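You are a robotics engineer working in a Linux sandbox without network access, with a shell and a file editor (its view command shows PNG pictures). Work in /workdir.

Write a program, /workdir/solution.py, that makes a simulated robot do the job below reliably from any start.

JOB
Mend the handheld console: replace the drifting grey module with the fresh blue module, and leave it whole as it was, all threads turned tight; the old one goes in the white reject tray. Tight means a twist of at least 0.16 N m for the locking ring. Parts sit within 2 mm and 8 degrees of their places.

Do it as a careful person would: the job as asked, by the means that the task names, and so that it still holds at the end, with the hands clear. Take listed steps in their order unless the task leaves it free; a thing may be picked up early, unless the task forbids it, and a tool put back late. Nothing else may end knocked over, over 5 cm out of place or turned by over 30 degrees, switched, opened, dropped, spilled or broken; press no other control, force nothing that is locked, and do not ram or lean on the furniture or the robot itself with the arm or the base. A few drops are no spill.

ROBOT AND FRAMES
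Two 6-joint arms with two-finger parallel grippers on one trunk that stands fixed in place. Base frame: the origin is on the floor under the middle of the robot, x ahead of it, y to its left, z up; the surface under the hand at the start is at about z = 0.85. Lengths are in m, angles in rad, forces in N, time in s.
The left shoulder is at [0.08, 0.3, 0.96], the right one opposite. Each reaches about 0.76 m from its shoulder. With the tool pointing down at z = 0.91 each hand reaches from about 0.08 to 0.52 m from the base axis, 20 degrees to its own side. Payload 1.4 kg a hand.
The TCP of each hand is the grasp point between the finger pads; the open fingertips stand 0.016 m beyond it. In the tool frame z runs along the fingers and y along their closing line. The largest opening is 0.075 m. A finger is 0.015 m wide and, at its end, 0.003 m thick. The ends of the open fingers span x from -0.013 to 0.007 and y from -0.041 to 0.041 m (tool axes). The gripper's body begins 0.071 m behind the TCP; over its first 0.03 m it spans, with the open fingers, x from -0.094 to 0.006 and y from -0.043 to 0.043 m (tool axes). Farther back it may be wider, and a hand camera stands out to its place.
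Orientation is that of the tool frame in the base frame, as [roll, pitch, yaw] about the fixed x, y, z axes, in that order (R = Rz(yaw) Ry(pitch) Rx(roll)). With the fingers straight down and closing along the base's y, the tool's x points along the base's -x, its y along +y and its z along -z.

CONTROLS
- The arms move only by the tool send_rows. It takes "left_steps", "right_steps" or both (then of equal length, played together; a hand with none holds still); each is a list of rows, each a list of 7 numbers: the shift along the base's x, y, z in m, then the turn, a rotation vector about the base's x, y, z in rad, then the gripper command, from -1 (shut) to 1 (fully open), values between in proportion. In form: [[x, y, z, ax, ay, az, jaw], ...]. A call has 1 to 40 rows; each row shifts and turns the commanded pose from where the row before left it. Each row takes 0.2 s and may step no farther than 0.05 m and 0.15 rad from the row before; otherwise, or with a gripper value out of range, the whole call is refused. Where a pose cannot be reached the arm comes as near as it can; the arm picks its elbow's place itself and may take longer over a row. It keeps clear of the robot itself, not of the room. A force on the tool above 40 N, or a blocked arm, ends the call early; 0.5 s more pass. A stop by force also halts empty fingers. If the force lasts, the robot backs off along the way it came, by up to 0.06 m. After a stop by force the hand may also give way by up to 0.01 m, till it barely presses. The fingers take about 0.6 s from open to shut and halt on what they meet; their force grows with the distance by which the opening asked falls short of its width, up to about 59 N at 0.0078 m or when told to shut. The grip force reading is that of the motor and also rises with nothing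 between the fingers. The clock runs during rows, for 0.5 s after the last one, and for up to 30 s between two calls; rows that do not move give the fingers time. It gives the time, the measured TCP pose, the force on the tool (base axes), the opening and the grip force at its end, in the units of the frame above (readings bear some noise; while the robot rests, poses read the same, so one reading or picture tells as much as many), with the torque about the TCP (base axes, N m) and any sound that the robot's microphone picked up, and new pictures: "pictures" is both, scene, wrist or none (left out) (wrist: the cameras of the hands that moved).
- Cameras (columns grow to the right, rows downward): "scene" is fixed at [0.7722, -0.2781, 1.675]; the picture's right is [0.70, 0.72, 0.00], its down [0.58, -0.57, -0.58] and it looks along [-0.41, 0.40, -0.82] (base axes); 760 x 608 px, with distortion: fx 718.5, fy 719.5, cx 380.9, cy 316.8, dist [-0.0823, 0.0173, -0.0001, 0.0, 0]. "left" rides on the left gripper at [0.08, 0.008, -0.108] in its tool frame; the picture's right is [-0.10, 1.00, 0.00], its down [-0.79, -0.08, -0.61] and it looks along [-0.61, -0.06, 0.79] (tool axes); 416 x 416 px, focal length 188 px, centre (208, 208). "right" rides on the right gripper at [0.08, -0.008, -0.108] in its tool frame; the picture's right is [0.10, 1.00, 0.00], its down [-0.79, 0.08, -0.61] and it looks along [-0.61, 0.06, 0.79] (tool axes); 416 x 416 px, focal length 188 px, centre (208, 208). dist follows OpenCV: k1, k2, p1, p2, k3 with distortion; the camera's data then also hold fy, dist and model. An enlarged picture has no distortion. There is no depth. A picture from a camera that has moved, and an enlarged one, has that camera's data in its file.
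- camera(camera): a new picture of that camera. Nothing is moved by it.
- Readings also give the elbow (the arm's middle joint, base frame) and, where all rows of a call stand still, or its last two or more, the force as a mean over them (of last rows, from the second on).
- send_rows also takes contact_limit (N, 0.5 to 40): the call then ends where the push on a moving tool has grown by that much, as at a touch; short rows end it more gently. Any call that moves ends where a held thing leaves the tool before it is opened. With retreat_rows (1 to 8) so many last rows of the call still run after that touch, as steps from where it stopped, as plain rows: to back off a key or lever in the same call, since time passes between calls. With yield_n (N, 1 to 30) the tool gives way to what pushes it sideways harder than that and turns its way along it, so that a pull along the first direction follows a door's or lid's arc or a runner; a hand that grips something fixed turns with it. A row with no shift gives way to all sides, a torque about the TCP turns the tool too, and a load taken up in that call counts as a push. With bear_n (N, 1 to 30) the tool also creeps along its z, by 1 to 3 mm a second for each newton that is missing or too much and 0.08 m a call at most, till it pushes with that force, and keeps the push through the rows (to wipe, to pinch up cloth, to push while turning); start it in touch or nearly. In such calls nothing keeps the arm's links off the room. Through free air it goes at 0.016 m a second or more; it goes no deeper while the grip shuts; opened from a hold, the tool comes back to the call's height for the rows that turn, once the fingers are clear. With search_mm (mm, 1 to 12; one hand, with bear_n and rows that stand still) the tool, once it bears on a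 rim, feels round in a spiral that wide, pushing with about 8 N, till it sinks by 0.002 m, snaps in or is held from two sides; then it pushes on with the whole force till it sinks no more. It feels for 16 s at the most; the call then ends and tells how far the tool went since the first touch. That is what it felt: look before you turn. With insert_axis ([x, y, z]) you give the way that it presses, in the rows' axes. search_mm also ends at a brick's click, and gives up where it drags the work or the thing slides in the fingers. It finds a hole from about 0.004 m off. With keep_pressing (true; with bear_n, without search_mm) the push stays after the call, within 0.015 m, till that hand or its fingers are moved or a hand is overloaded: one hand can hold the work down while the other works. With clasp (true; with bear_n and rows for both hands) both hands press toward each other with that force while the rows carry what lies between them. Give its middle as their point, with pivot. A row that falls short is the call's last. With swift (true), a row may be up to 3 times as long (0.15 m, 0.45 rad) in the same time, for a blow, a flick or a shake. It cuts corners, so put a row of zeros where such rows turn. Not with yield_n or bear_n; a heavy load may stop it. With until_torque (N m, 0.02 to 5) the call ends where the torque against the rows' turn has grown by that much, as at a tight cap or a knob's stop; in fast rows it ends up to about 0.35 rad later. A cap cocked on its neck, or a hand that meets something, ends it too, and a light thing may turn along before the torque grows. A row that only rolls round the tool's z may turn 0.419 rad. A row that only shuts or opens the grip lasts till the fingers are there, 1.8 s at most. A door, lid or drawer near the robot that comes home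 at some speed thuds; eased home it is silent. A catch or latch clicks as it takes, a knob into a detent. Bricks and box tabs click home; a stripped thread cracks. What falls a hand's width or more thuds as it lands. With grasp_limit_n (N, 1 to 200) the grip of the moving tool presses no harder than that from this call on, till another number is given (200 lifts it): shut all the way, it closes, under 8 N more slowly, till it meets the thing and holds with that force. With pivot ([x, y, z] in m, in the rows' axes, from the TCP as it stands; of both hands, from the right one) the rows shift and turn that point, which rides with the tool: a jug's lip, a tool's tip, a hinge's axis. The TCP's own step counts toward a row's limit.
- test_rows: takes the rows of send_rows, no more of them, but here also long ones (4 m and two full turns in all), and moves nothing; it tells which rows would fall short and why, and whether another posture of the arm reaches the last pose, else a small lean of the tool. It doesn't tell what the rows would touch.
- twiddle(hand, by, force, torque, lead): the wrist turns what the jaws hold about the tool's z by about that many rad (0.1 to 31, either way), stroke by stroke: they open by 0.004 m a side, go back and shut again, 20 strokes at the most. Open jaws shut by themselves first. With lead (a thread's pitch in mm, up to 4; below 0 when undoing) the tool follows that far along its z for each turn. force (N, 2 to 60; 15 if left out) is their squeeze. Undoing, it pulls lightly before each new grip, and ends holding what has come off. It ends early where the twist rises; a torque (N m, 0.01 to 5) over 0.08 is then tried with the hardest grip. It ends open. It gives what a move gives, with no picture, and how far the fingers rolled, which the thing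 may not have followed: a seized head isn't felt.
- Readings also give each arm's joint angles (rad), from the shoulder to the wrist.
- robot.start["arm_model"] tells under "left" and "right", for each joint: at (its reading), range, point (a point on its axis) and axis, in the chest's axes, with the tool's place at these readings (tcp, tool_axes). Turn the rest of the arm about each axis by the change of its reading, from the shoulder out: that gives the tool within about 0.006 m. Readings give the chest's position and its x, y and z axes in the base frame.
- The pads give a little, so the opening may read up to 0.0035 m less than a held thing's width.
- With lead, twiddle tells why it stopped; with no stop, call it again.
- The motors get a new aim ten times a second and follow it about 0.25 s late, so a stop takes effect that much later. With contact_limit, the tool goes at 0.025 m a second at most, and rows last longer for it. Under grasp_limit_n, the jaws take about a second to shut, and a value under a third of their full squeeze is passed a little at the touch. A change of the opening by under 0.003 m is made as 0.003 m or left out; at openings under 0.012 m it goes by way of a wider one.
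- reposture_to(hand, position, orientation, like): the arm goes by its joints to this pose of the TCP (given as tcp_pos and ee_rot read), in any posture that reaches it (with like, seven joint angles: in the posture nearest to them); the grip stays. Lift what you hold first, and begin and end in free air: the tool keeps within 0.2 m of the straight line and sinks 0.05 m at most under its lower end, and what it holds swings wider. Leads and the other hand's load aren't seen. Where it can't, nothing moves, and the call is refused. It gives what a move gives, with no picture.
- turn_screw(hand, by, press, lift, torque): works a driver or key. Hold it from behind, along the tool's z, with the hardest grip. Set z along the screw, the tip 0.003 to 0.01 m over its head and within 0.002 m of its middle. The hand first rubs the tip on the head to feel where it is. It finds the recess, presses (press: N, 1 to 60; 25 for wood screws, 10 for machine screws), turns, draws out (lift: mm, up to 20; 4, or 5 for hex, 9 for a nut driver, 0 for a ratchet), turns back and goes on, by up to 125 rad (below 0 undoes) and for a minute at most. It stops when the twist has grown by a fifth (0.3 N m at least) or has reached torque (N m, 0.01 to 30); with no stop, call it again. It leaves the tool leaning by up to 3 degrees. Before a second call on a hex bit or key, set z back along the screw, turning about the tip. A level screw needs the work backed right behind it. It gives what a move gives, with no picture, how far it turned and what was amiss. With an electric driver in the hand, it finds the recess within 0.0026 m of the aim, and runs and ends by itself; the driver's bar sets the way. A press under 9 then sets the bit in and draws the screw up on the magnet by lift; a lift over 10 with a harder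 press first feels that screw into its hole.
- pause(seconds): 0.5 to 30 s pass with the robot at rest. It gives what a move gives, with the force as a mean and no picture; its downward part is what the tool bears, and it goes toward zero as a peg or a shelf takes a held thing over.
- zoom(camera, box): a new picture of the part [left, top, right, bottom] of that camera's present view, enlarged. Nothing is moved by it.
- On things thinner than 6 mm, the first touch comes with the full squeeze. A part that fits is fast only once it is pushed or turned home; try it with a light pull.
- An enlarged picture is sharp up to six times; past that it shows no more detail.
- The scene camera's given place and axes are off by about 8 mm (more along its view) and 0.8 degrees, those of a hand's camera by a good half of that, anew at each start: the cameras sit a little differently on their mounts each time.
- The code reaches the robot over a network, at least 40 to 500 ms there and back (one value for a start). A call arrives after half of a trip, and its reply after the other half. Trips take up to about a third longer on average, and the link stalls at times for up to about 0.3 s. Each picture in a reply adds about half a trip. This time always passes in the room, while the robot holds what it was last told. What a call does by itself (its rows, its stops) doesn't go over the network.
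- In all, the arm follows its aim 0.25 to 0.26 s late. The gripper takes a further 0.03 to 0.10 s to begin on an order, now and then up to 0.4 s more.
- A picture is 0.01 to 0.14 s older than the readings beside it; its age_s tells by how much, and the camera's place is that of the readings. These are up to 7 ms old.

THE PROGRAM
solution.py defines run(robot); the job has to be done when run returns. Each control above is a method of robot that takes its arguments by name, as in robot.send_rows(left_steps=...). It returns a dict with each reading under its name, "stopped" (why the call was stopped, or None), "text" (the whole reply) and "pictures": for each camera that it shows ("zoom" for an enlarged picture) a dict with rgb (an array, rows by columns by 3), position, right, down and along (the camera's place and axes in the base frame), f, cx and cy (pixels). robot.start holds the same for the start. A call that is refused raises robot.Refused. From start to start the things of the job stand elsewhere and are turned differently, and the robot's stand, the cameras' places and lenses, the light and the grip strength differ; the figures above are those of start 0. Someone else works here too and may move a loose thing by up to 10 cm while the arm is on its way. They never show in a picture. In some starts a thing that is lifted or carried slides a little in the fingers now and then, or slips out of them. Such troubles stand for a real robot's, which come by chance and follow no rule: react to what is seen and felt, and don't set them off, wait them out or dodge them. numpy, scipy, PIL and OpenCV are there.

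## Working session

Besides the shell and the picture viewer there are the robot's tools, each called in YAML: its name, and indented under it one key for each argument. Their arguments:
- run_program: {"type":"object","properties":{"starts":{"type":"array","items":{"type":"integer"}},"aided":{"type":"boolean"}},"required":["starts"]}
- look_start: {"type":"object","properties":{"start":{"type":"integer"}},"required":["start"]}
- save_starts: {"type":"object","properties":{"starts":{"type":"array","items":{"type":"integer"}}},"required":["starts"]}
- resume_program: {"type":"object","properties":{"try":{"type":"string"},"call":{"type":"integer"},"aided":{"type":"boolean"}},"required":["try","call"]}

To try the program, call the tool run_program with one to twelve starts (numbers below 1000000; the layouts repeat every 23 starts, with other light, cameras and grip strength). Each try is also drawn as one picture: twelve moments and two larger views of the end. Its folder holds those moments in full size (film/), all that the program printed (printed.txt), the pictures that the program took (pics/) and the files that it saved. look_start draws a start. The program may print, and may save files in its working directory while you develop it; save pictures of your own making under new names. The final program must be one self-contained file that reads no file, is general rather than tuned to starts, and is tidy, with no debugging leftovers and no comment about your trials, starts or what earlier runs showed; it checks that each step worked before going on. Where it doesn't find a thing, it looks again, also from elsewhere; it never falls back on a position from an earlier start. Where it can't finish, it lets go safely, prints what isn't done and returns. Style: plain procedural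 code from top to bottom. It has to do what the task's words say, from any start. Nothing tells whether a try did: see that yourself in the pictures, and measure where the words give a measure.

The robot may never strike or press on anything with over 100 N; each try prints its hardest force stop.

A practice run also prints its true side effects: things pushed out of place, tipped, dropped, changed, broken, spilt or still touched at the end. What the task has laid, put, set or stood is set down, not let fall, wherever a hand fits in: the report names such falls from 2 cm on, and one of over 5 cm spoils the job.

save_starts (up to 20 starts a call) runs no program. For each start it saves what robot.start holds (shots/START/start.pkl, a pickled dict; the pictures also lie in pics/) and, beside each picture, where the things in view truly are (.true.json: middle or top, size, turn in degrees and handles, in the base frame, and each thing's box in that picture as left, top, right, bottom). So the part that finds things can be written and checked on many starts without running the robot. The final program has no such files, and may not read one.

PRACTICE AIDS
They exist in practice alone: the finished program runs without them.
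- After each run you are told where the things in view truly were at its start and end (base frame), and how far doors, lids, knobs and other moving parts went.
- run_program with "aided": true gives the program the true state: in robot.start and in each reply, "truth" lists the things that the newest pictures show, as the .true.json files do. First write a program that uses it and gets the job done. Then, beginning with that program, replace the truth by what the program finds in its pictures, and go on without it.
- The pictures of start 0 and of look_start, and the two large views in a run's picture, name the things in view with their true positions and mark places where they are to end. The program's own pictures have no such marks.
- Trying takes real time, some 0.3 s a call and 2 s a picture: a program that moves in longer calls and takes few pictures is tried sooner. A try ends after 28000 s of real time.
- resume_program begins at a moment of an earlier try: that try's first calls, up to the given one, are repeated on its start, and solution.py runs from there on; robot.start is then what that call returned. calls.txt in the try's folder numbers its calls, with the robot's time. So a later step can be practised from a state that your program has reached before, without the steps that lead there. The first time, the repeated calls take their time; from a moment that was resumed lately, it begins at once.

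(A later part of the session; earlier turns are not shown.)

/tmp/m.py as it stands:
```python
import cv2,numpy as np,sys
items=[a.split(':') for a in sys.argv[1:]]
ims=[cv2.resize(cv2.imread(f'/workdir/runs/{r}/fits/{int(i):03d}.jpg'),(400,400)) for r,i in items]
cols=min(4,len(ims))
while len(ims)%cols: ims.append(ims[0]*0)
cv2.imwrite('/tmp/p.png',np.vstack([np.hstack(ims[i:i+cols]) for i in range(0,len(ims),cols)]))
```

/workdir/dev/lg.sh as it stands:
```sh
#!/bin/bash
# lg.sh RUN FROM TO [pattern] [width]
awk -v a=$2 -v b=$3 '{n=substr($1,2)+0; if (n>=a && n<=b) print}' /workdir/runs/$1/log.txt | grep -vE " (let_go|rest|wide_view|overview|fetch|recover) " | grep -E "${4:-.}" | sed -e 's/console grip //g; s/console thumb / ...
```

run_program:
  starts: [42,0,4,7]
  aided: true

```text
start 42: the program ran to its end; ended at 584 s after 262 calls; force stops 0; side effects: handheld spares was pushed out of place; handheld was pushed out of place; picture: runs/057_start42/film.png
truly, at the start (base frame, m): fresh blue module middle [0.406, 0.371, 0.861], turned 5.0 degrees; console grip cover middle [0.47, 0.161, 0.874], turned -90.0 degrees; console thumb cap middle [0.482, 0.161, 0.887], turned -90.0 degrees; white reject tray top [0.46, -0.135, 0.854], turned -90.0 degrees; spares tray middle [0.46, 0.275, 0.853], turned -90.0 degrees; white reject tray middle [0.46, -0.135, 0.853], turned -90.0 degrees; handheld console middle [0.47, 0.07, 0.873], turned -90.0 degrees; sponge middle [0.65, 0.22, 0.866]; rubber stamp middle [0.665, 0.385, 0.889], turned -90.0 degrees; board brush middle [0.645, -0.15, 0.867], turned -10.0 degrees; repair ticket middle [0.637, 0.5, 0.85], turned -90.0 degrees; new joystick module middle [0.746, 0.21, 0.863],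 turned -90.0 degrees; new joystick module middle [0.746, 0.172, 0.863], turned -90.0 degrees; scrap tray middle [0.77, 0.3, 0.867], turned -90.0 degrees; new joystick module middle [0.746, 0.134, 0.863], turned -90.0 degrees; ink pad middle [0.75, 0.495, 0.858], turned -90.0 degrees
truly, at the end (base frame, m): fresh blue module middle [0.403, 0.388, 0.861], turned 8.0 degrees; locking ring middle [0.448, 0.261, 0.872], turned -82.0 degrees; console grip cover middle [0.436, 0.26, 0.874], turned -82.0 degrees; console thumb cap middle [0.448, 0.261, 0.887], turned -161.0 degrees; drifting grey module middle [0.449, 0.26, 0.875], turned -82.0 degrees; white reject tray top [0.46, -0.135, 0.854], turned -90.0 degrees; spares tray middle [0.456, 0.339, 0.853], turned -82.0 degrees; handheld console middle [0.449, 0.17, 0.873], turned -82.0 degrees; white reject tray middle [0.46, -0.135, 0.853], turned -90.0 degrees; sponge middle [0.65, 0.22, 0.866]; rubber stamp middle [0.665, 0.385, 0.889], turned -90.0 degrees; repair ticket middle [0.637, 0.5, 0.85], turned -90.0 degrees; board brush middle [0.645, -0.15, 0.867], turned -10.0 degrees; new joystick module middle [0.746, 0.21, 0.863], turned -90.0 degrees; new joystick module middle [0.746, 0.172, 0.863], turned -90.0 degrees; scrap tray middle [0.77, 0.3, 0.867], turned -90.0 degrees
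 outer
    out = inner(*a, **k)
  File "solution.py", line 858, in look_at_console
    raise Trouble("the console was not where it had been")
<run_path>.Trouble: the console was not where it had been

clock 584 calls 262 cpu 56 ['T [450, 432, 858] y-115.0 t64', 'the thumb cap was not where it should be@51', 'OK@171', 'stopped in row 9 (left hand): the held thing left the tool; the commanded pose is now the measured one@180', 'stopped in row 11 (left hand): the held thing left the tool; the commanded pose is now the measured one@200', 'stopped in row 8 (right hand): the arm was blocked (hand on something outside); the commanded pose is now the measured one@212', 'stopped in row 8 (right hand): the arm was blocked (hand on something outside); the commanded pose is now the measured one@221', 'stopped in row 11 (left hand): the held thing left the tool; the commanded pose is now the measured one@239', 'the console was not where it had been@250', 'the console was not where it had been@256', 'the console was not where it had been@262']

start 0: the program ran to its end; ended at 1102 s after 878 calls; force stops 0; side effects: handheld thumb on the floor; picture: runs/057_start0/film.png
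truly, at the start (base frame, m): fresh blue module middle [0.521, 0.292, 0.861], turned 77.0 degrees; console grip cover middle [0.42, 0.111, 0.874], turned -90.0 degrees; console thumb cap middle [0.432, 0.111, 0.887], turned -90.0 degrees; white reject tray top [0.41, -0.185, 0.854], turned -90.0 degrees; spares tray middle [0.41, 0.225, 0.853], turned -90.0 degrees; white reject tray middle [0.41, -0.185, 0.853], turned -90.0 degrees; rubber stamp middle [0.615, 0.335, 0.889], turned -90.0 degrees; board brush middle [0.595, -0.2, 0.867], turned -10.0 degrees; repair ticket middle [0.587, 0.45, 0.85], turned -90.0 degrees; sponge middle [0.6, 0.17, 0.866]; handheld console middle [0.42, 0.02, 0.873], turned -90.0 degrees; ink pad middle [0.7, 0.445, 0.858], turned -90.0 degrees; flux-stained main board middle [0.613, -0.05, 0.854], turned -90.0 degrees; scrap tray middle [0.72, 0.25, 0.867], turned -90.0 degrees; worn joystick module middle [0.723, 0.272, 0.863], turned -90.0 degrees; new joystick module middle [0.696, 0.16, 0.863], turned -90.0 degrees
truly, at the end (base frame, m): fresh blue module middle [0.521, 0.292, 0.861], turned 77.0 degrees; console grip cover middle [0.371, 0.141, 0.874], turned -75.0 degrees; drifting grey module middle [0.383, 0.143, 0.875], turned -75.0 degrees; white reject tray top [0.41, -0.185, 0.854], turned -90.0 degrees; spares tray middle [0.409, 0.229, 0.853], turned -91.0 degrees; handheld console middle [0.395, 0.053, 0.873], turned -75.0 degrees; white reject tray middle [0.41, -0.185, 0.853], turned -90.0 degrees; rubber stamp middle [0.615, 0.335, 0.889], turned -90.0 degrees; repair ticket middle [0.587, 0.45, 0.85], turned -90.0 degrees; sponge middle [0.6, 0.17, 0.866]; flux-stained main board middle [0.613, -0.05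, 0.854], turned -90.0 degrees; board brush middle [0.595, -0.2, 0.867], turned -10.0 degrees; ink pad middle [0.7, 0.445, 0.858], turned -90.0 degrees; worn joystick module middle [0.723, 0.272, 0.863], turned -90.0 degrees; scrap tray middle [0.72, 0.25, 0.867], turned -90.0 degrees; board tray middle [0.655, -0.05, 0.856], turned -90.0 degrees
e "solution.py", line 1667, in outer
    out = inner(*a, **k)
  File "solution.py", line 1060, in search
    raise Trouble(f"the {name} was not found")
<run_path>.Trouble: the thumb cap was not found

clock 1096 calls 878 cpu 315 ['T [374, 315, 858] y-72.0 t65', 'the thumb cap was not where it should be@51', 'the thumb cap was not where it should be@72', 'OK@111', 'stopped in row 11 (left hand): the held thing left the tool; the commanded pose is now the measured one@120', 'T [392, 369, 858] y-104.0 t66', 'OK@197', 'T [290, 419, 8] y-132.0 t66', 'the thumb cap was not where it should be@213', 'the thumb cap was not found@301', 'the thumb cap was not found@397', 'the thumb cap was not found@493', 'the thumb cap was not found@589', 'the thumb cap was not found@686', 'the thumb cap was not found@783', 'the thumb cap was not found@878']

start 4: the program ran to its end; ended at 355 s after 177 calls; force stops 1, the hardest at 40 N; side effects: handheld spares was pushed out of place; handheld was pushed out of place; picture: runs/057_start4/film.png
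truly, at the start (base frame, m): fresh blue module middle [0.559, 0.213, 0.861], turned 93.0 degrees; console grip cover middle [0.47, 0.211, 0.874], turned -90.0 degrees; console thumb cap middle [0.482, 0.211, 0.887], turned -90.0 degrees; white reject tray top [0.46, -0.085, 0.854], turned -90.0 degrees; spares tray middle [0.46, 0.325, 0.853], turned -90.0 degrees; handheld console middle [0.47, 0.12, 0.873], turned -90.0 degrees; white reject tray middle [0.46, -0.085, 0.853], turned -90.0 degrees; sponge middle [0.65, 0.27, 0.866]; rubber stamp middle [0.665, 0.435, 0.889], turned -90.0 degrees; board brush middle [0.645, -0.1, 0.867], turned -10.0 degrees; repair ticket middle [0.637, 0.55, 0.85], turned -90.0 degrees; new joystick module middle [0.746, 0.26, 0.863], turned -90.0 degrees; new joystick module middle [0.746, 0.222, 0.863], turned -90.0 degrees; flux-stained main board middle [0.663, 0.05, 0.854], turned -90.0 degrees; new joystick module middle [0.746, 0.184, 0.863], turned -90.0 degrees; scrap tray middle [0.77, 0.35, 0.867], turned -90.0 degrees
truly, at the end (base frame, m): fresh blue module middle [0.559, 0.213, 0.861], turned 93.0 degrees; locking ring middle [0.505, 0.305, 0.872], turned -94.0 degrees; console grip cover middle [0.493, 0.306, 0.874], turned -94.0 degrees; console thumb cap middle [0.505, 0.305, 0.887], turned 97.0 degrees; drifting grey module middle [0.505, 0.304, 0.875], turned -94.0 degrees; white reject tray top [0.46, -0.085, 0.854], turned -90.0 degrees; spares tray middle [0.473, 0.384, 0.853], turned -89.0 degrees; handheld console middle [0.486, 0.215, 0.873], turned -94.0 degrees; white reject tray middle [0.46, -0.085, 0.853], turned -90.0 degrees; sponge middle [0.65, 0.27, 0.866]; rubber stamp middle [0.665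, 0.435, 0.889], turned -90.0 degrees; board brush middle [0.645, -0.1, 0.867], turned -10.0 degrees; repair ticket middle [0.637, 0.55, 0.85], turned -90.0 degrees; new joystick module middle [0.746, 0.26, 0.863], turned -90.0 degrees; new joystick module middle [0.746, 0.222, 0.863], turned -90.0 degrees; scrap tray middle [0.77, 0.35, 0.867], turned -90.0 degrees
truly, parts that move: tweezers leg turns from 0 (shut) to 4 (open) degrees: -0 at the start, -0 to -0 on the way, -0 at the end
 outer
    out = inner(*a, **k)
  File "solution.py", line 858, in look_at_console
    raise Trouble("the console was not where it had been")
<run_path>.Trouble: the console was not where it had been

clock 355 calls 177 cpu 48 ['T [517, 420, 858] y-101.0 t64', 'the thumb cap was not where it should be@52', 'the thumb cap was not where it should be@74', 'OK@119', 'the console was not where it had been@141', 'the console was not where it had been@147', 'the console was not where it had been@153', 'the console was not where it had been@159', 'the console was not where it had been@165', 'the console was not where it had been@171', 'the console was not where it had been@177']

start 7: the program ran to its end; ended at 525 s after 276 calls; force stops 0; side effects: none; picture: runs/057_start7/film.png
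truly, at the start (base frame, m): fresh blue module middle [0.461, 0.326, 0.861], turned -71.0 degrees; console grip cover middle [0.47, 0.111, 0.874], turned -90.0 degrees; console thumb cap middle [0.482, 0.111, 0.887], turned -90.0 degrees; white reject tray top [0.46, -0.185, 0.854], turned -90.0 degrees; spares tray middle [0.46, 0.225, 0.853], turned -90.0 degrees; white reject tray middle [0.46, -0.185, 0.853], turned -90.0 degrees; board brush middle [0.645, -0.2, 0.867], turned -10.0 degrees; rubber stamp middle [0.665, 0.335, 0.889], turned -90.0 degrees; sponge middle [0.65, 0.17, 0.866]; handheld console middle [0.47, 0.02, 0.873], turned -90.0 degrees; flux-stained main board middle [0.663, -0.05, 0.854], turned -90.0 degrees; new joystick module middle [0.746, 0.16, 0.863], turned -90.0 degrees; scrap tray middle [0.77, 0.25, 0.867], turned -90.0 degrees; worn joystick module middle [0.773, 0.233, 0.863], turned -50.0 degrees; new joystick module middle [0.746, 0.122, 0.863], turned -90.0 degrees; board tray middle [0.705, -0.05, 0.856], turned -90.0 degrees
truly, at the end (base frame, m): fresh blue module middle [0.461, 0.326, 0.861], turned -71.0 degrees; locking ring middle [0.482, 0.111, 0.872], turned -90.0 degrees; console grip cover middle [0.47, 0.111, 0.874], turned -90.0 degrees; console thumb cap middle [0.54, 0.338, 0.86], turned 138.0 degrees; drifting grey module middle [0.482, 0.11, 0.875], turned -90.0 degrees; white reject tray top [0.46, -0.185, 0.854], turned -90.0 degrees; rubber stamp middle [0.665, 0.335, 0.889], turned -90.0 degrees; spares tray middle [0.46, 0.225, 0.853], turned -90.0 degrees; repair ticket middle [0.637, 0.45, 0.85], turned -90.0 degrees; white reject tray middle [0.46, -0.185, 0.853], turned -90.0 degrees;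 sponge middle [0.65, 0.17, 0.866]; ink pad middle [0.75, 0.445, 0.858], turned -90.0 degrees; scrap tray middle [0.77, 0.25, 0.867], turned -90.0 degrees; worn joystick module middle [0.773, 0.233, 0.863], turned -50.0 degrees; new joystick module middle [0.746, 0.16, 0.863], turned -90.0 degrees; new joystick module middle [0.746, 0.122, 0.863], turned -90.0 degrees
7, in outer
    out = inner(*a, **k)
  File "solution.py", line 964, in locate
    raise Trouble(f"the {name} was not where it should be")
<run_path>.Trouble: the thumb cap was not where it should be

clock 524 calls 276 cpu 128 ['T [479, 298, 858] y-81.0 t64', 'the thumb cap was not where it should be@51', 'the thumb cap was not where it should be@72', 'the thumb cap was not where it should be@113', 'the thumb cap was not where it should be@148', 'the thumb cap was not where it should be@182', 'the thumb cap was not where it should be@207', 'the thumb cap was not where it should be@241', 'the thumb cap was not where it should be@276']
```

```bash
cd /workdir; dev/lg.sh 057_start4 108 141 "." 190 | grep -v "hints\|rec#\|fit#" | cut -c1-230| head -40; grep -E "^1(1[5-9]|2[0-9]|3[0-9]) " runs/057_start4/forces.txt | cut -c1-150
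```

```text
[108 193] move l pads [512.3 426.6 886.3] w 10.7 F -0.9 err (0.5 -0.4 -0.3 | 0.2 0.1 0.1)
[109 193] see_in_hand True l pads [512.3 426.6 886.3] w 10.7 F -0.9 part (510.5 426.5 869.2 | 1.2 0.9 0.1) hold (1.6 0.4 17.2 | -1.0 -14.8 -0.2) | cap [521, 428, 875] y102.0 t1; used thumb c
[110 198] carry l pads [475.7 209.4 913.2] w 18.7 F -1.2 part (474.1 209.1 896.0 | 0.1 -0.2 -0.5) err (0.7 0.6 2.6 | 0.1 -0.2 -0.1)
[110 198] hold_console r pads [453.4 90.4 863.8] w 0.0 F 20.0
[111 198] see_in_hand True l pads [475.7 209.4 913.2] w 18.7 F -1.2 part (474.1 209.1 896.1 | 0.1 -0.0 -0.6) hold (1.6 0.4 17.2 | -1.0 -14.9 -0.1) | cap [486, 212, 903] y101.0 t1; used thumb
[112 198] look_at_console (472.9 207.4 863.4 | 0.0 0.0 -0.6) cover [470, 211, 874] y-90.0 t0; cap [486, 212, 903] y101.0 t1; console [470, 120, 873] y-90.0 t0
[113 199] move l pads [472.3 208.6 904.7] w 18.7 F 2.5 err (-1.0 0.3 -1.2 | 0.1 0.0 -0.0)
[115 203] feel_for_stick h 3.9 rel (-3.0 1.6 3.9 | 0.0 0.3 0.2)
[116 205] >> None heard: snap
[117 208] push_home True h 2.8
[119 211] hold_console r pads [453.4 90.4 863.8] w 0.0 F 20.0
[120 212] travel l pads [473.7 208.2 935.4] w 74.6 F -0.3 err (0.8 0.7 2.2 | 0.2 -0.2 0.3)
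[121 212] look_at_console (472.9 208.1 863.4 | 0.0 0.0 -0.5) cover [470, 211, 874] y-90.0 t0; cap [482, 211, 887] y101.0 t0; console [470, 120, 873] y-90.0 t0
[122 215] move l pads [472.6 208.1 892.5] w 44.7 F -0.5 err (-0.2 0.0 -0.7 | -0.1 0.4 0.1)
[123 218] take_hold l pads [472.5 209.1 892.3] w 19.0 F -1.2
[127 224] pull False l pads [464.5 210.1 894.3] w 19.0 F 4.1
[128 229] carry l pads [503.6 319.2 891.5] w 19.2 F 15.5 part (503.8 319.6 876.0 | 1.7 -0.5 -10.0) err (-17.2 -157.7 11.0 | -26.0 3.7 -9.9)
[129 229] see_in_hand True l pads [503.6 319.2 891.5] w 19.2 F 15.5 part (509.7 317.6 871.3 | 0.9 -0.3 -10.0) hold (-6.2 0.8 20.2 | 0.8 -14.2 -0.2) | cap [510, 306, 887] y95.0 t0; used thumb
[130 231] >> stopped in row 8 (left hand): the force on the tool passed its limit at 40 N (the readings are from after the stop); the commanded pose is now the measured one stopped in row 8 
[134 239] travel l pads [365.8 328.8 959.1] w 33.8 F -0.5 err (5.8 8.4 -0.9 | 3.1 -0.5 -0.1)
[137 250] travel r pads [ 362.2 -282.2 962.3] w 15.1 F -0.9 err (1.8 36.6 1.9 | 5.2 -3.1 4.5)
[138 255] travel r pads [462. 115.6 918.2] w 0.0 F -0.2 err (1.7 22.8 0.3 | 3.3 -3.0 0.6)
[140 255] wide_view
[141 263] travel r pads [ 360.4 -306.4 961.8] w 0.0 F -0.4 err (0.2 13.2 1.7 | 2.0 -1.1 1.6)
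[141 263] !! TROUBLE in look_at_console : the console was not where it had been | blue module [559, 213, 861] y93.0 t0(old); cover [493, 306, 874] y-94.0 t0(old); cap [505, 305, 887] y97.0 t
115 203.0 l 4 l F[-1.0, -0.2, 2.8] T[-0.03, 0.02, 0.04] w18.7 g23 r F[0.3, -1.3, 20.7] T[0.02, 0.28, 0.03] w0.0 g37
116 205.4 l 9 l F[-1.7, -0.2, 12.1] T[0.09, 0.03, -0.01] w18.7 g23 r F[-0.4, -0.6, 21.3] T[0.03, 0.17, 0.02] w0.0 g38
117 208.2 l 11 l F[3.3, -0.9, 3.3] T[0.07, 0.04, 0.03] w18.7 g23 r F[-0.6, -1.3, 21.1] T[0.01, 0.18, 0.03] w0.0 g37
118 209.3 l 2 l F[2.0, -0.5, 0.5] T[0.04, 0.04, -0.01] w37.7 g0 r F[-1.2, -1.9, 21.1] T[0.04, 0.18, 0.07] w0.0 g37
119 210.9 l 5 l F[-1.5, 0.5, 0.3] T[0.03, 0.07, -0.02] w37.7 g0 r F[-0.8, -0.9, 21.1] T[0.05, 0.18, 0.03] w0.0 g37
120 212.2 l 4 l F[-0.5, 0.9, -0.3] T[0.01, -0.01, 0.04] w74.6 g0 r F[0.4, -0.5, 20.7] T[0.01, 0.26, 0.04] w0.0 g37
122 214.8 l 7 l F[0.2, -0.7, -0.5] T[0.08, 0.02, 0.0] w44.7 g1 r F[-0.3, -0.4, 20.5] T[-0.05, 0.18, 0.05] w0.0 g37
123 217.5 l 2 l F[-0.9, -0.5, -1.2] T[0.04, -0.06, -0.02] w19.0 g16 r F[-0.9, -0.7, 21.9] T[0.02, 0.19, 0.0] w0.0 g37
124 219.7 l 8 l F[-5.7, 1.9, -13.9] T[-0.01, -0.13, 0.01] w19.0 g17 r F[-1.1, -0.6, 20.7] T[-0.05, 0.14, 0.05] w0.0 g38
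125 221.1 l 4 l F[-4.9, 0.8, -14.5] T[0.11, -0.12, 0.02] w19.0 g16 r F[-2.4, -1.8, 21.8] T[-0.05, 0.22, -0.02] w0.0 g37
126 222.4 l 4 l F[-5.6, 1.1, -15.2] T[0.09, -0.12, -0.04] w19.0 g17 r F[-3.7, -2.5, 22.9] T[-0.07, 0.16, -0.02] w0.0 g37
127 223.8 l 4 l F[5.5, -0.9, 4.1] T[0.0, 0.1, -0.04] w19.0 g16 r F[-0.4, -0.7, 20.9] T[-0.01, 0.2, 0.08] w0.0 g37
128 228.8 l 22 l F[-8.3, -25.6, 15.5] T[-0.25, 0.15, -0.03] w19.2 g17 r F[1.2, 15.7, 9.2] T[0.11, 0.04, 0.03] w0.0 g37
130 231.2 l 16 l F[1.0, -0.6, 4.9] T[-0.29, 0.1, 0.05] w19.0 g17 r F[-4.3, -2.2, -2.0] T[0.29, -0.07, -0.1] w0.0 g37
131 232.7 l 2 l F[0.9, -1.4, 2.5] T[-0.1, 0.02, 0.05] w19.0 g16 r F[-2.4, -1.4, -0.9] T[0.12, 0.0, 0.01] w0.0 g38
132 233.8 l 2 l F[2.0, -0.5, 2.0] T[-0.05, 0.06, 0.03] w34.1 g1 r F[-1.5, -1.4, -0.5] T[0.09, 0.0, 0.01] w0.0 g38
133 235.4 l 5 l F[3.0, -0.8, 0.6] T[-0.03, 0.02, 0.04] w33.8 g0 r F[-2.2, -0.3, -1.4] T[0.05, 0.03, 0.01] w0.0 g37
134 238.8 l 14 l F[1.4, -0.7, -0.5] T[-0.03, 0.01, 0.02] w33.8 g0 r F[-2.9, -1.6, -0.6] T[0.11, -0.01, 0.02] w0.0 g37
135 239.9 r 2 l F[0.1, 0.5, -0.1] T[-0.02, 0.04, -0.01] w33.8 g0 r F[0.9, 1.3, 0.5] T[0.05, 0.02, 0.04] w14.8 g0
136 243.1 r 13 l F[-0.1, -0.6, 0.6] T[0.01, -0.01, 0.0] w33.8 g0 r F[2.4, 5.1, 0.4] T[-0.02, 0.04, -0.01] w15.1 g0
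137 249.7 r 30 l F[0.2, 0.0, 0.3] T[-0.01, -0.02, 0.01] w33.8 g0 r F[-1.4, 0.9, -0.9] T[-0.01, -0.02, 0.03] w15.1 g0
138 254.9 r 23 l F[0.4, -0.2, 0.3] T[0.0, 0.02, 0.02] w33.8 g0 r F[0.1, -0.7, -0.2] T[0.01, -0.01, -0.02] w0.0 g43
```

```bash
cd /workdir; for s in 7 0 4; do echo == $s; dev/lg.sh 057_start$s 49 185 "TROUBLE|note_place|rec#.*q=(0.[6-9]|1)|see_in_hand|set_down|fit#" 400 | sed -E 's/blue module.*; cap/cap/; s/; (used|console).*//' | cut -c1-175 | head -$([ $s = 7 ] && echo 34 || echo 12); done
```

```text
== 7
[51 121] !! TROUBLE in locate : the thumb cap was not where it should be | cap [479, 298, 858] y-81.0 t64
[57 131] rec#17 thumbcap q=0.89 (485.7 304.0 856.1 | 0.2 65.3 -125.3) d(7.7 2.0 6.1 | 70.0 36.0 -109.1)
[57 131] note_place thumb cap (485.7 304.0 856.1 | 0.2 65.3 -125.3) | cap [479, 298, 858] y-81.0 t64
[61 140] rec#18 thumbcap q=0.99 (486.4 298.8 855.0 | 0.2 65.3 -125.5) d(0.8 -5.2 -1.1 | -0.0 0.0 -0.3)
[61 140] note_place thumb cap (486.4 298.8 855.0 | 0.2 65.3 -125.5) | cap [479, 298, 858] y-81.0 t64
[66 150] fit#19 shape2 q=0.62 (490.3 297.9 870.3 | 1.1 66.5 -123.8) d(1.2 -0.0 -2.4 | 0.8 -0.2 0.7)
[66 150] rec#20 shape2 q=0.66 (503.8 314.0 868.0 | 4.6 65.6 -121.5) d(14.8 16.1 -4.7 | -0.8 -0.8 -0.0)
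[66 150] see_in_hand True l pads [480.8 286.5 879.1] w 10.9 F 0.3 part (503.8 314.0 868.0 | 4.6 65.6 -121.5) hold (4.7 -2.3 37.2 | 0.5 19.9 179.2) | cap [483, 297, 874] y-68.0
[68 159] fit#21 shape2 q=0.57 (528.2 323.3 858.8 | 0.7 0.2 89.7) d(-0.1 -0.0 0.3 | -0.1 0.1 -0.5)
[68 159] see_in_hand True l pads [531.1 328. 895.7] w 10.9 F 0.9 part (528.2 323.3 858.8 | 0.7 0.2 89.7) hold (4.6 -2.3 36.9 | 0.6 20.0 179.7) | cap [526, 332, 886] y124.0 t3
[72 165] !! TROUBLE in locate : the thumb cap was not where it should be | cap [540, 338, 860] y138.0 t90
[83 175] rec#30 thumbcap q=0.88 (545.9 329.6 851.7 | -1.2 44.0 85.2) d(6.7 -10.3 1.5 | -33.5 34.6 81.1)
[85 175] rec#32 thumbcap q=0.89 (545.5 329.7 851.8 | -2.0 44.1 83.8) d(18.1 6.5 1.6 | -33.7 34.4 80.1)
[91 203] rec#33 thumbcap q=0.77 (558.4 346.9 854.2 | 0.1 65.9 -122.4) d(18.4 14.9 4.2 | 69.1 37.8 -106.4)
[97 203] rec#39 thumbcap q=0.85 (555.9 334.5 852.1 | -5.8 39.5 -176.5) d(17.2 3.4 2.0 | 58.8 10.2 -164.3)
[100 203] rec#42 thumbcap q=0.82 (553.4 335.2 850.8 | 4.1 28.2 -151.4) d(26.1 12.1 0.6 | 38.5 4.1 -148.4)
[109 222] rec#49 thumbcap q=0.95 (542.3 329.9 855.7 | -10.5 43.7 97.0) d(5.6 -9.9 5.6 | -44.6 24.4 95.4)
[109 222] note_place thumb cap (542.3 329.9 855.7 | -10.5 43.7 97.0) | cap [540, 338, 860] y138.0 t90
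[113 240] !! TROUBLE in locate : the thumb cap was not where it should be | cap [540, 338, 860] y138.0 t90
[123 253] rec#54 thumbcap q=0.81 (543.8 330.5 852.4 | -7.3 47.7 70.7) d(4.5 -11.5 2.3 | -35.5 37.3 69.3)
[124 253] rec#55 thumbcap q=0.87 (544.1 330.5 851.9 | 3.1 47.9 85.3) d(2.8 -6.4 1.8 | -33.0 40.6 78.6)
[127 265] rec#56 thumbcap q=0.78 (562.1 342.9 854.3 | 0.1 66.0 -144.8) d(22.1 10.9 4.3 | 80.9 25.6 -124.5)
[133 265] rec#62 thumbcap q=0.86 (556.3 334.1 851.8 | -3.8 40.7 -177.8) d(17.7 3.0 1.6 | 61.2 6.6 -165.5)
[135 265] rec#64 thumbcap q=0.85 (552.4 334.7 850.9 | 4.1 28.9 -152.0) d(9.5 -4.7 0.8 | 39.6 4.2 -148.7)
[138 282] rec#65 thumbcap q=0.62 (558.9 339.1 853.7 | -0.0 66.0 -180.0) d(20.9 -0.9 3.7 | 98.0 0.0 -150.9)
[144 282] rec#71 thumbcap q=0.93 (543.5 330.0 855.1 | -12.5 44.6 94.9) d(6.9 -9.9 4.9 | -46.1 24.1 94.0)
[144 282] note_place thumb cap (543.5 330.0 855.1 | -12.5 44.6 94.9) | cap [540, 338, 860] y138.0 t90
[148 300] !! TROUBLE in locate : the thumb cap was not where it should be | cap [540, 338, 860] y138.0 t90
[155 314] rec#73 thumbcap q=0.61 (540.4 328.8 854.0 | 0.0 65.9 59.4) d(0.4 -13.2 4.0 | -34.0 59.6 52.4)
[158 314] rec#76 thumbcap q=0.87 (544.1 329.9 852.5 | -5.7 48.3 71.7) d(4.9 -12.1 2.4 | -34.9 38.5 69.5)
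[159 314] rec#77 thumbcap q=0.86 (544.2 330.0 852.6 | 4.2 48.3 85.1) d(2.4 -7.2 2.4 | -32.4 41.6 77.9)
[162 326] rec#78 thumbcap q=0.65 (558.8 346.6 854.0 | 0.0 66.0 -121.7) d(18.8 14.6 4.0 | 68.7 38.3 -105.8)
[168 326] rec#84 thumbcap q=0.82 (553.0 332.6 851.3 | -5.2 28.9 179.4) d(14.4 1.5 1.2 | 44.8 7.7 -173.4)
[169 326] rec#85 thumbcap q=0.79 (552.0 333.6 850.9 | 0.5 25.7 -160.9) d(9.2 -5.2 0.7 | 36.0 5.4 -157.3)
== 0
[51 106] !! TROUBLE in locate : the thumb cap was not where it should be | cap [374, 315, 858] y-72.0 t65
[57 113] rec#17 thumbcap q=0.82 (360.4 316.2 854.4 | -0.3 65.3 18.1) d(-5.6 -7.8 4.4 | -10.6 64.7 16.3)
[57 113] note_place thumb cap (360.4 316.2 854.4 | -0.3 65.3 18.1) | cap [374, 315, 858] y-72.0 t65
[61 120] rec#18 thumbcap q=0.83 (356.8 314.8 856.2 | -0.3 64.8 19.3) d(-3.6 -1.4 1.8 | 0.1 -0.4 1.2)
[61 120] note_place thumb cap (356.8 314.8 856.2 | -0.3 64.8 19.3) | cap [374, 315, 858] y-72.0 t65
[66 130] fit#19 shape2 q=0.99 (356.7 314.0 870.9 | -0.5 64.9 20.6) d(0.2 -0.5 0.4 | -0.2 -0.0 1.2)
[66 130] see_in_hand True l pads [369.7 319.3 877.1] w 10.9 F 0.4 part (356.7 314.0 870.9 | -0.5 64.9 20.6) hold (0.3 0.3 15.3 | 1.8 -50.0 -1.7) | cap [374, 314, 873] y-75.0 t
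[68 135] fit#20 shape2 q=0.93 (432.8 321.4 865.9 | 0.2 65.7 90.2) d(-0.0 -0.1 0.5 | -0.5 -0.1 0.2)
[68 135] see_in_hand True l pads [432.6 335.6 871.6] w 10.9 F -0.2 part (432.8 321.4 865.9 | 0.2 65.7 90.2) hold (0.7 0.2 15.2 | 2.2 -50.5 -2.0) | cap [440, 327, 868] y-6.0 t6
[72 140] !! TROUBLE in locate : the thumb cap was not where it should be | cap [436, 326, 858] y-39.0 t66
[78 149] rec#22 thumbcap q=0.86 (432.6 324.2 855.4 | 0.0 65.6 117.0) d(4.6 -13.8 5.4 | -65.7 40.3 102.0)
[78 149] note_place thumb cap (432.6 324.2 855.4 | 0.0 65.6 117.0) | cap [436, 326, 858] y-39.0 t66
== 4
[51 102] rec#16 thumbcap q=0.60 (499.4 421.8 849.2 | -0.2 0.1 -0.8) d(17.1 4.4 -0.8 | -0.2 0.1 -0.3)
[52 102] rec#17 thumbcap q=0.88 (514.0 416.4 855.5 | -0.1 65.5 158.3) d(14.6 -5.4 5.5 | -87.1 16.6 135.4)
[52 102] !! TROUBLE in locate : the thumb cap was not where it should be | cap [517, 420, 858] y-101.0 t64
[58 110] rec#18 thumbcap q=0.82 (517.6 419.1 854.6 | 0.0 65.8 168.3) d(13.6 -0.9 4.6 | -92.3 9.5 142.7)
[58 110] note_place thumb cap (517.6 419.1 854.6 | 0.0 65.8 168.3) | cap [517, 420, 858] y-101.0 t64
[62 116] rec#19 thumbcap q=0.68 (520.7 416.3 854.4 | 0.1 65.8 167.5) d(3.0 -2.8 -0.2 | -0.0 0.0 -0.8)
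[63 116] rec#20 thumbcap q=0.82 (522.0 422.1 854.0 | -0.1 66.0 -167.4) d(11.0 3.7 4.0 | 92.0 10.3 -141.8)
[63 116] note_place thumb cap (520.7 416.3 854.4 | 0.1 65.8 167.5) | cap [517, 420, 858] y-101.0 t64
[68 126] fit#21 shape2 q=0.96 (520.0 416.6 869.2 | 2.0 67.0 169.7) d(-1.6 -0.5 -0.3 | -0.9 -1.0 0.3)
[68 126] see_in_hand True l pads [507.9 420.1 875.8] w 11.2 F -0.2 part (520.0 416.6 869.2 | 2.0 67.0 169.7) hold (-1.2 -0.8 14.2 | 0.0 21.2 179.3) | cap [517, 420, 872] y-101
[70 132] fit#22 shape2 q=0.70 (471.0 427.1 863.2 | 0.2 0.8 90.5) d(-0.4 -0.3 1.0 | -0.3 -0.3 0.4)
[70 132] see_in_hand True l pads [472.3 426.4 876.4] w 10.9 F -1.2 part (471.0 427.1 863.2 | 0.2 0.8 90.5) hold (-0.9 -1.3 13.2 | -0.2 21.4 178.8) | cap [480, 429, 873] y-152.
```

```bash
cd /workdir; dev/lg.sh 057_start4 70 108 "TROUBLE|note_place|rec#.*q=(0.[6-9]|1)|see_in_hand|set_down|fit#" 400 | sed -E 's/blue module.*; cap/cap/; s/; (used|console).*//' | cut -c1-185 | head -20;  python3 /tmp/m.py 057_start7:18 057_start7:19 057_start7:20 057_start7:21 057_start7:22 057_start7:30 057_start7:39 057_start7:49 057_start4:19 057_start4:21 057_start4:22 057_start4:23
```

```text
[70 132] fit#22 shape2 q=0.70 (471.0 427.1 863.2 | 0.2 0.8 90.5) d(-0.4 -0.3 1.0 | -0.3 -0.3 0.4)
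[70 132] see_in_hand True l pads [472.3 426.4 876.4] w 10.9 F -1.2 part (471.0 427.1 863.2 | 0.2 0.8 90.5) hold (-0.9 -1.3 13.2 | -0.2 21.4 178.8) | cap [480, 429, 873] y-152.0 t13
[74 137] !! TROUBLE in locate : the thumb cap was not where it should be | cap [471, 429, 858] y-132.0 t64
[80 146] rec#24 thumbcap q=0.78 (473.0 430.7 853.0 | 0.1 66.0 -169.7) d(13.0 0.7 3.0 | 93.2 8.3 -143.6)
[86 146] rec#30 thumbcap q=0.94 (469.8 429.3 857.7 | -3.4 64.9 -179.5) d(10.5 -0.6 7.5 | 95.4 4.8 -149.9)
[86 146] note_place thumb cap (469.8 429.3 857.7 | -3.4 64.9 -179.5) | cap [471, 429, 858] y-132.0 t64
[90 156] rec#31 thumbcap q=0.99 (467.9 429.5 856.7 | -3.4 65.0 -179.5) d(-1.9 0.2 -1.0 | 0.0 -0.0 0.1)
[90 156] note_place thumb cap (467.9 429.5 856.7 | -3.4 65.0 -179.5) | cap [471, 429, 858] y-132.0 t64
[95 166] fit#32 shape2 q=0.89 (469.2 430.6 871.0 | 4.0 67.1 -171.6) d(-1.0 -0.6 -3.1 | -2.9 -1.9 1.0)
[95 166] see_in_hand True l pads [456.1 430.1 880.5] w 10.7 F -1.0 part (469.2 430.6 871.0 | 4.0 67.1 -171.6) hold (-3.7 -0.3 15.7 | 0.3 21.7 176.9) | cap [472, 430, 872] y-140.0 t66
[97 172] fit#33 shape2 q=1.00 (512.5 427.1 862.9 | 0.5 0.7 89.5) d(0.0 0.0 0.2 | -0.2 0.2 1.0)
[97 172] see_in_hand True l pads [512.8 423.5 878.4] w 10.7 F -0.1 part (512.5 427.1 862.9 | 0.5 0.7 89.5) hold (-3.8 -0.2 15.5 | 0.5 21.9 176.0) | cap [522, 427, 868] y103.0 t0
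[101 177] rec#34 thumbcap q=0.80 (512.1 427.4 848.7 | 0.0 0.0 88.4) d(0.0 -0.6 -1.3 | -0.0 0.0 0.0)
[102 177] rec#35 thumbcap q=0.82 (512.2 427.5 848.7 | -0.0 -0.0 -0.2) d(0.1 0.0 -1.3 | -0.0 -0.0 -0.2)
[102 177] note_place thumb cap (512.1 427.4 848.7 | 0.0 0.0 88.4) | cap [522, 427, 859] y102.0 t0
[102 177] set_down (513.1 427.2 850.0 | 0.0 -0.0 88.4)
[104 183] rec#36 thumbcap q=0.94 (511.3 426.8 854.1 | 0.1 0.0 -0.6) d(-0.8 -0.6 5.5 | 0.1 0.0 -0.1)
[104 183] note_place thumb cap (511.3 426.8 854.1 | 0.1 0.0 -0.6) | cap [522, 427, 859] y102.0 t0
```

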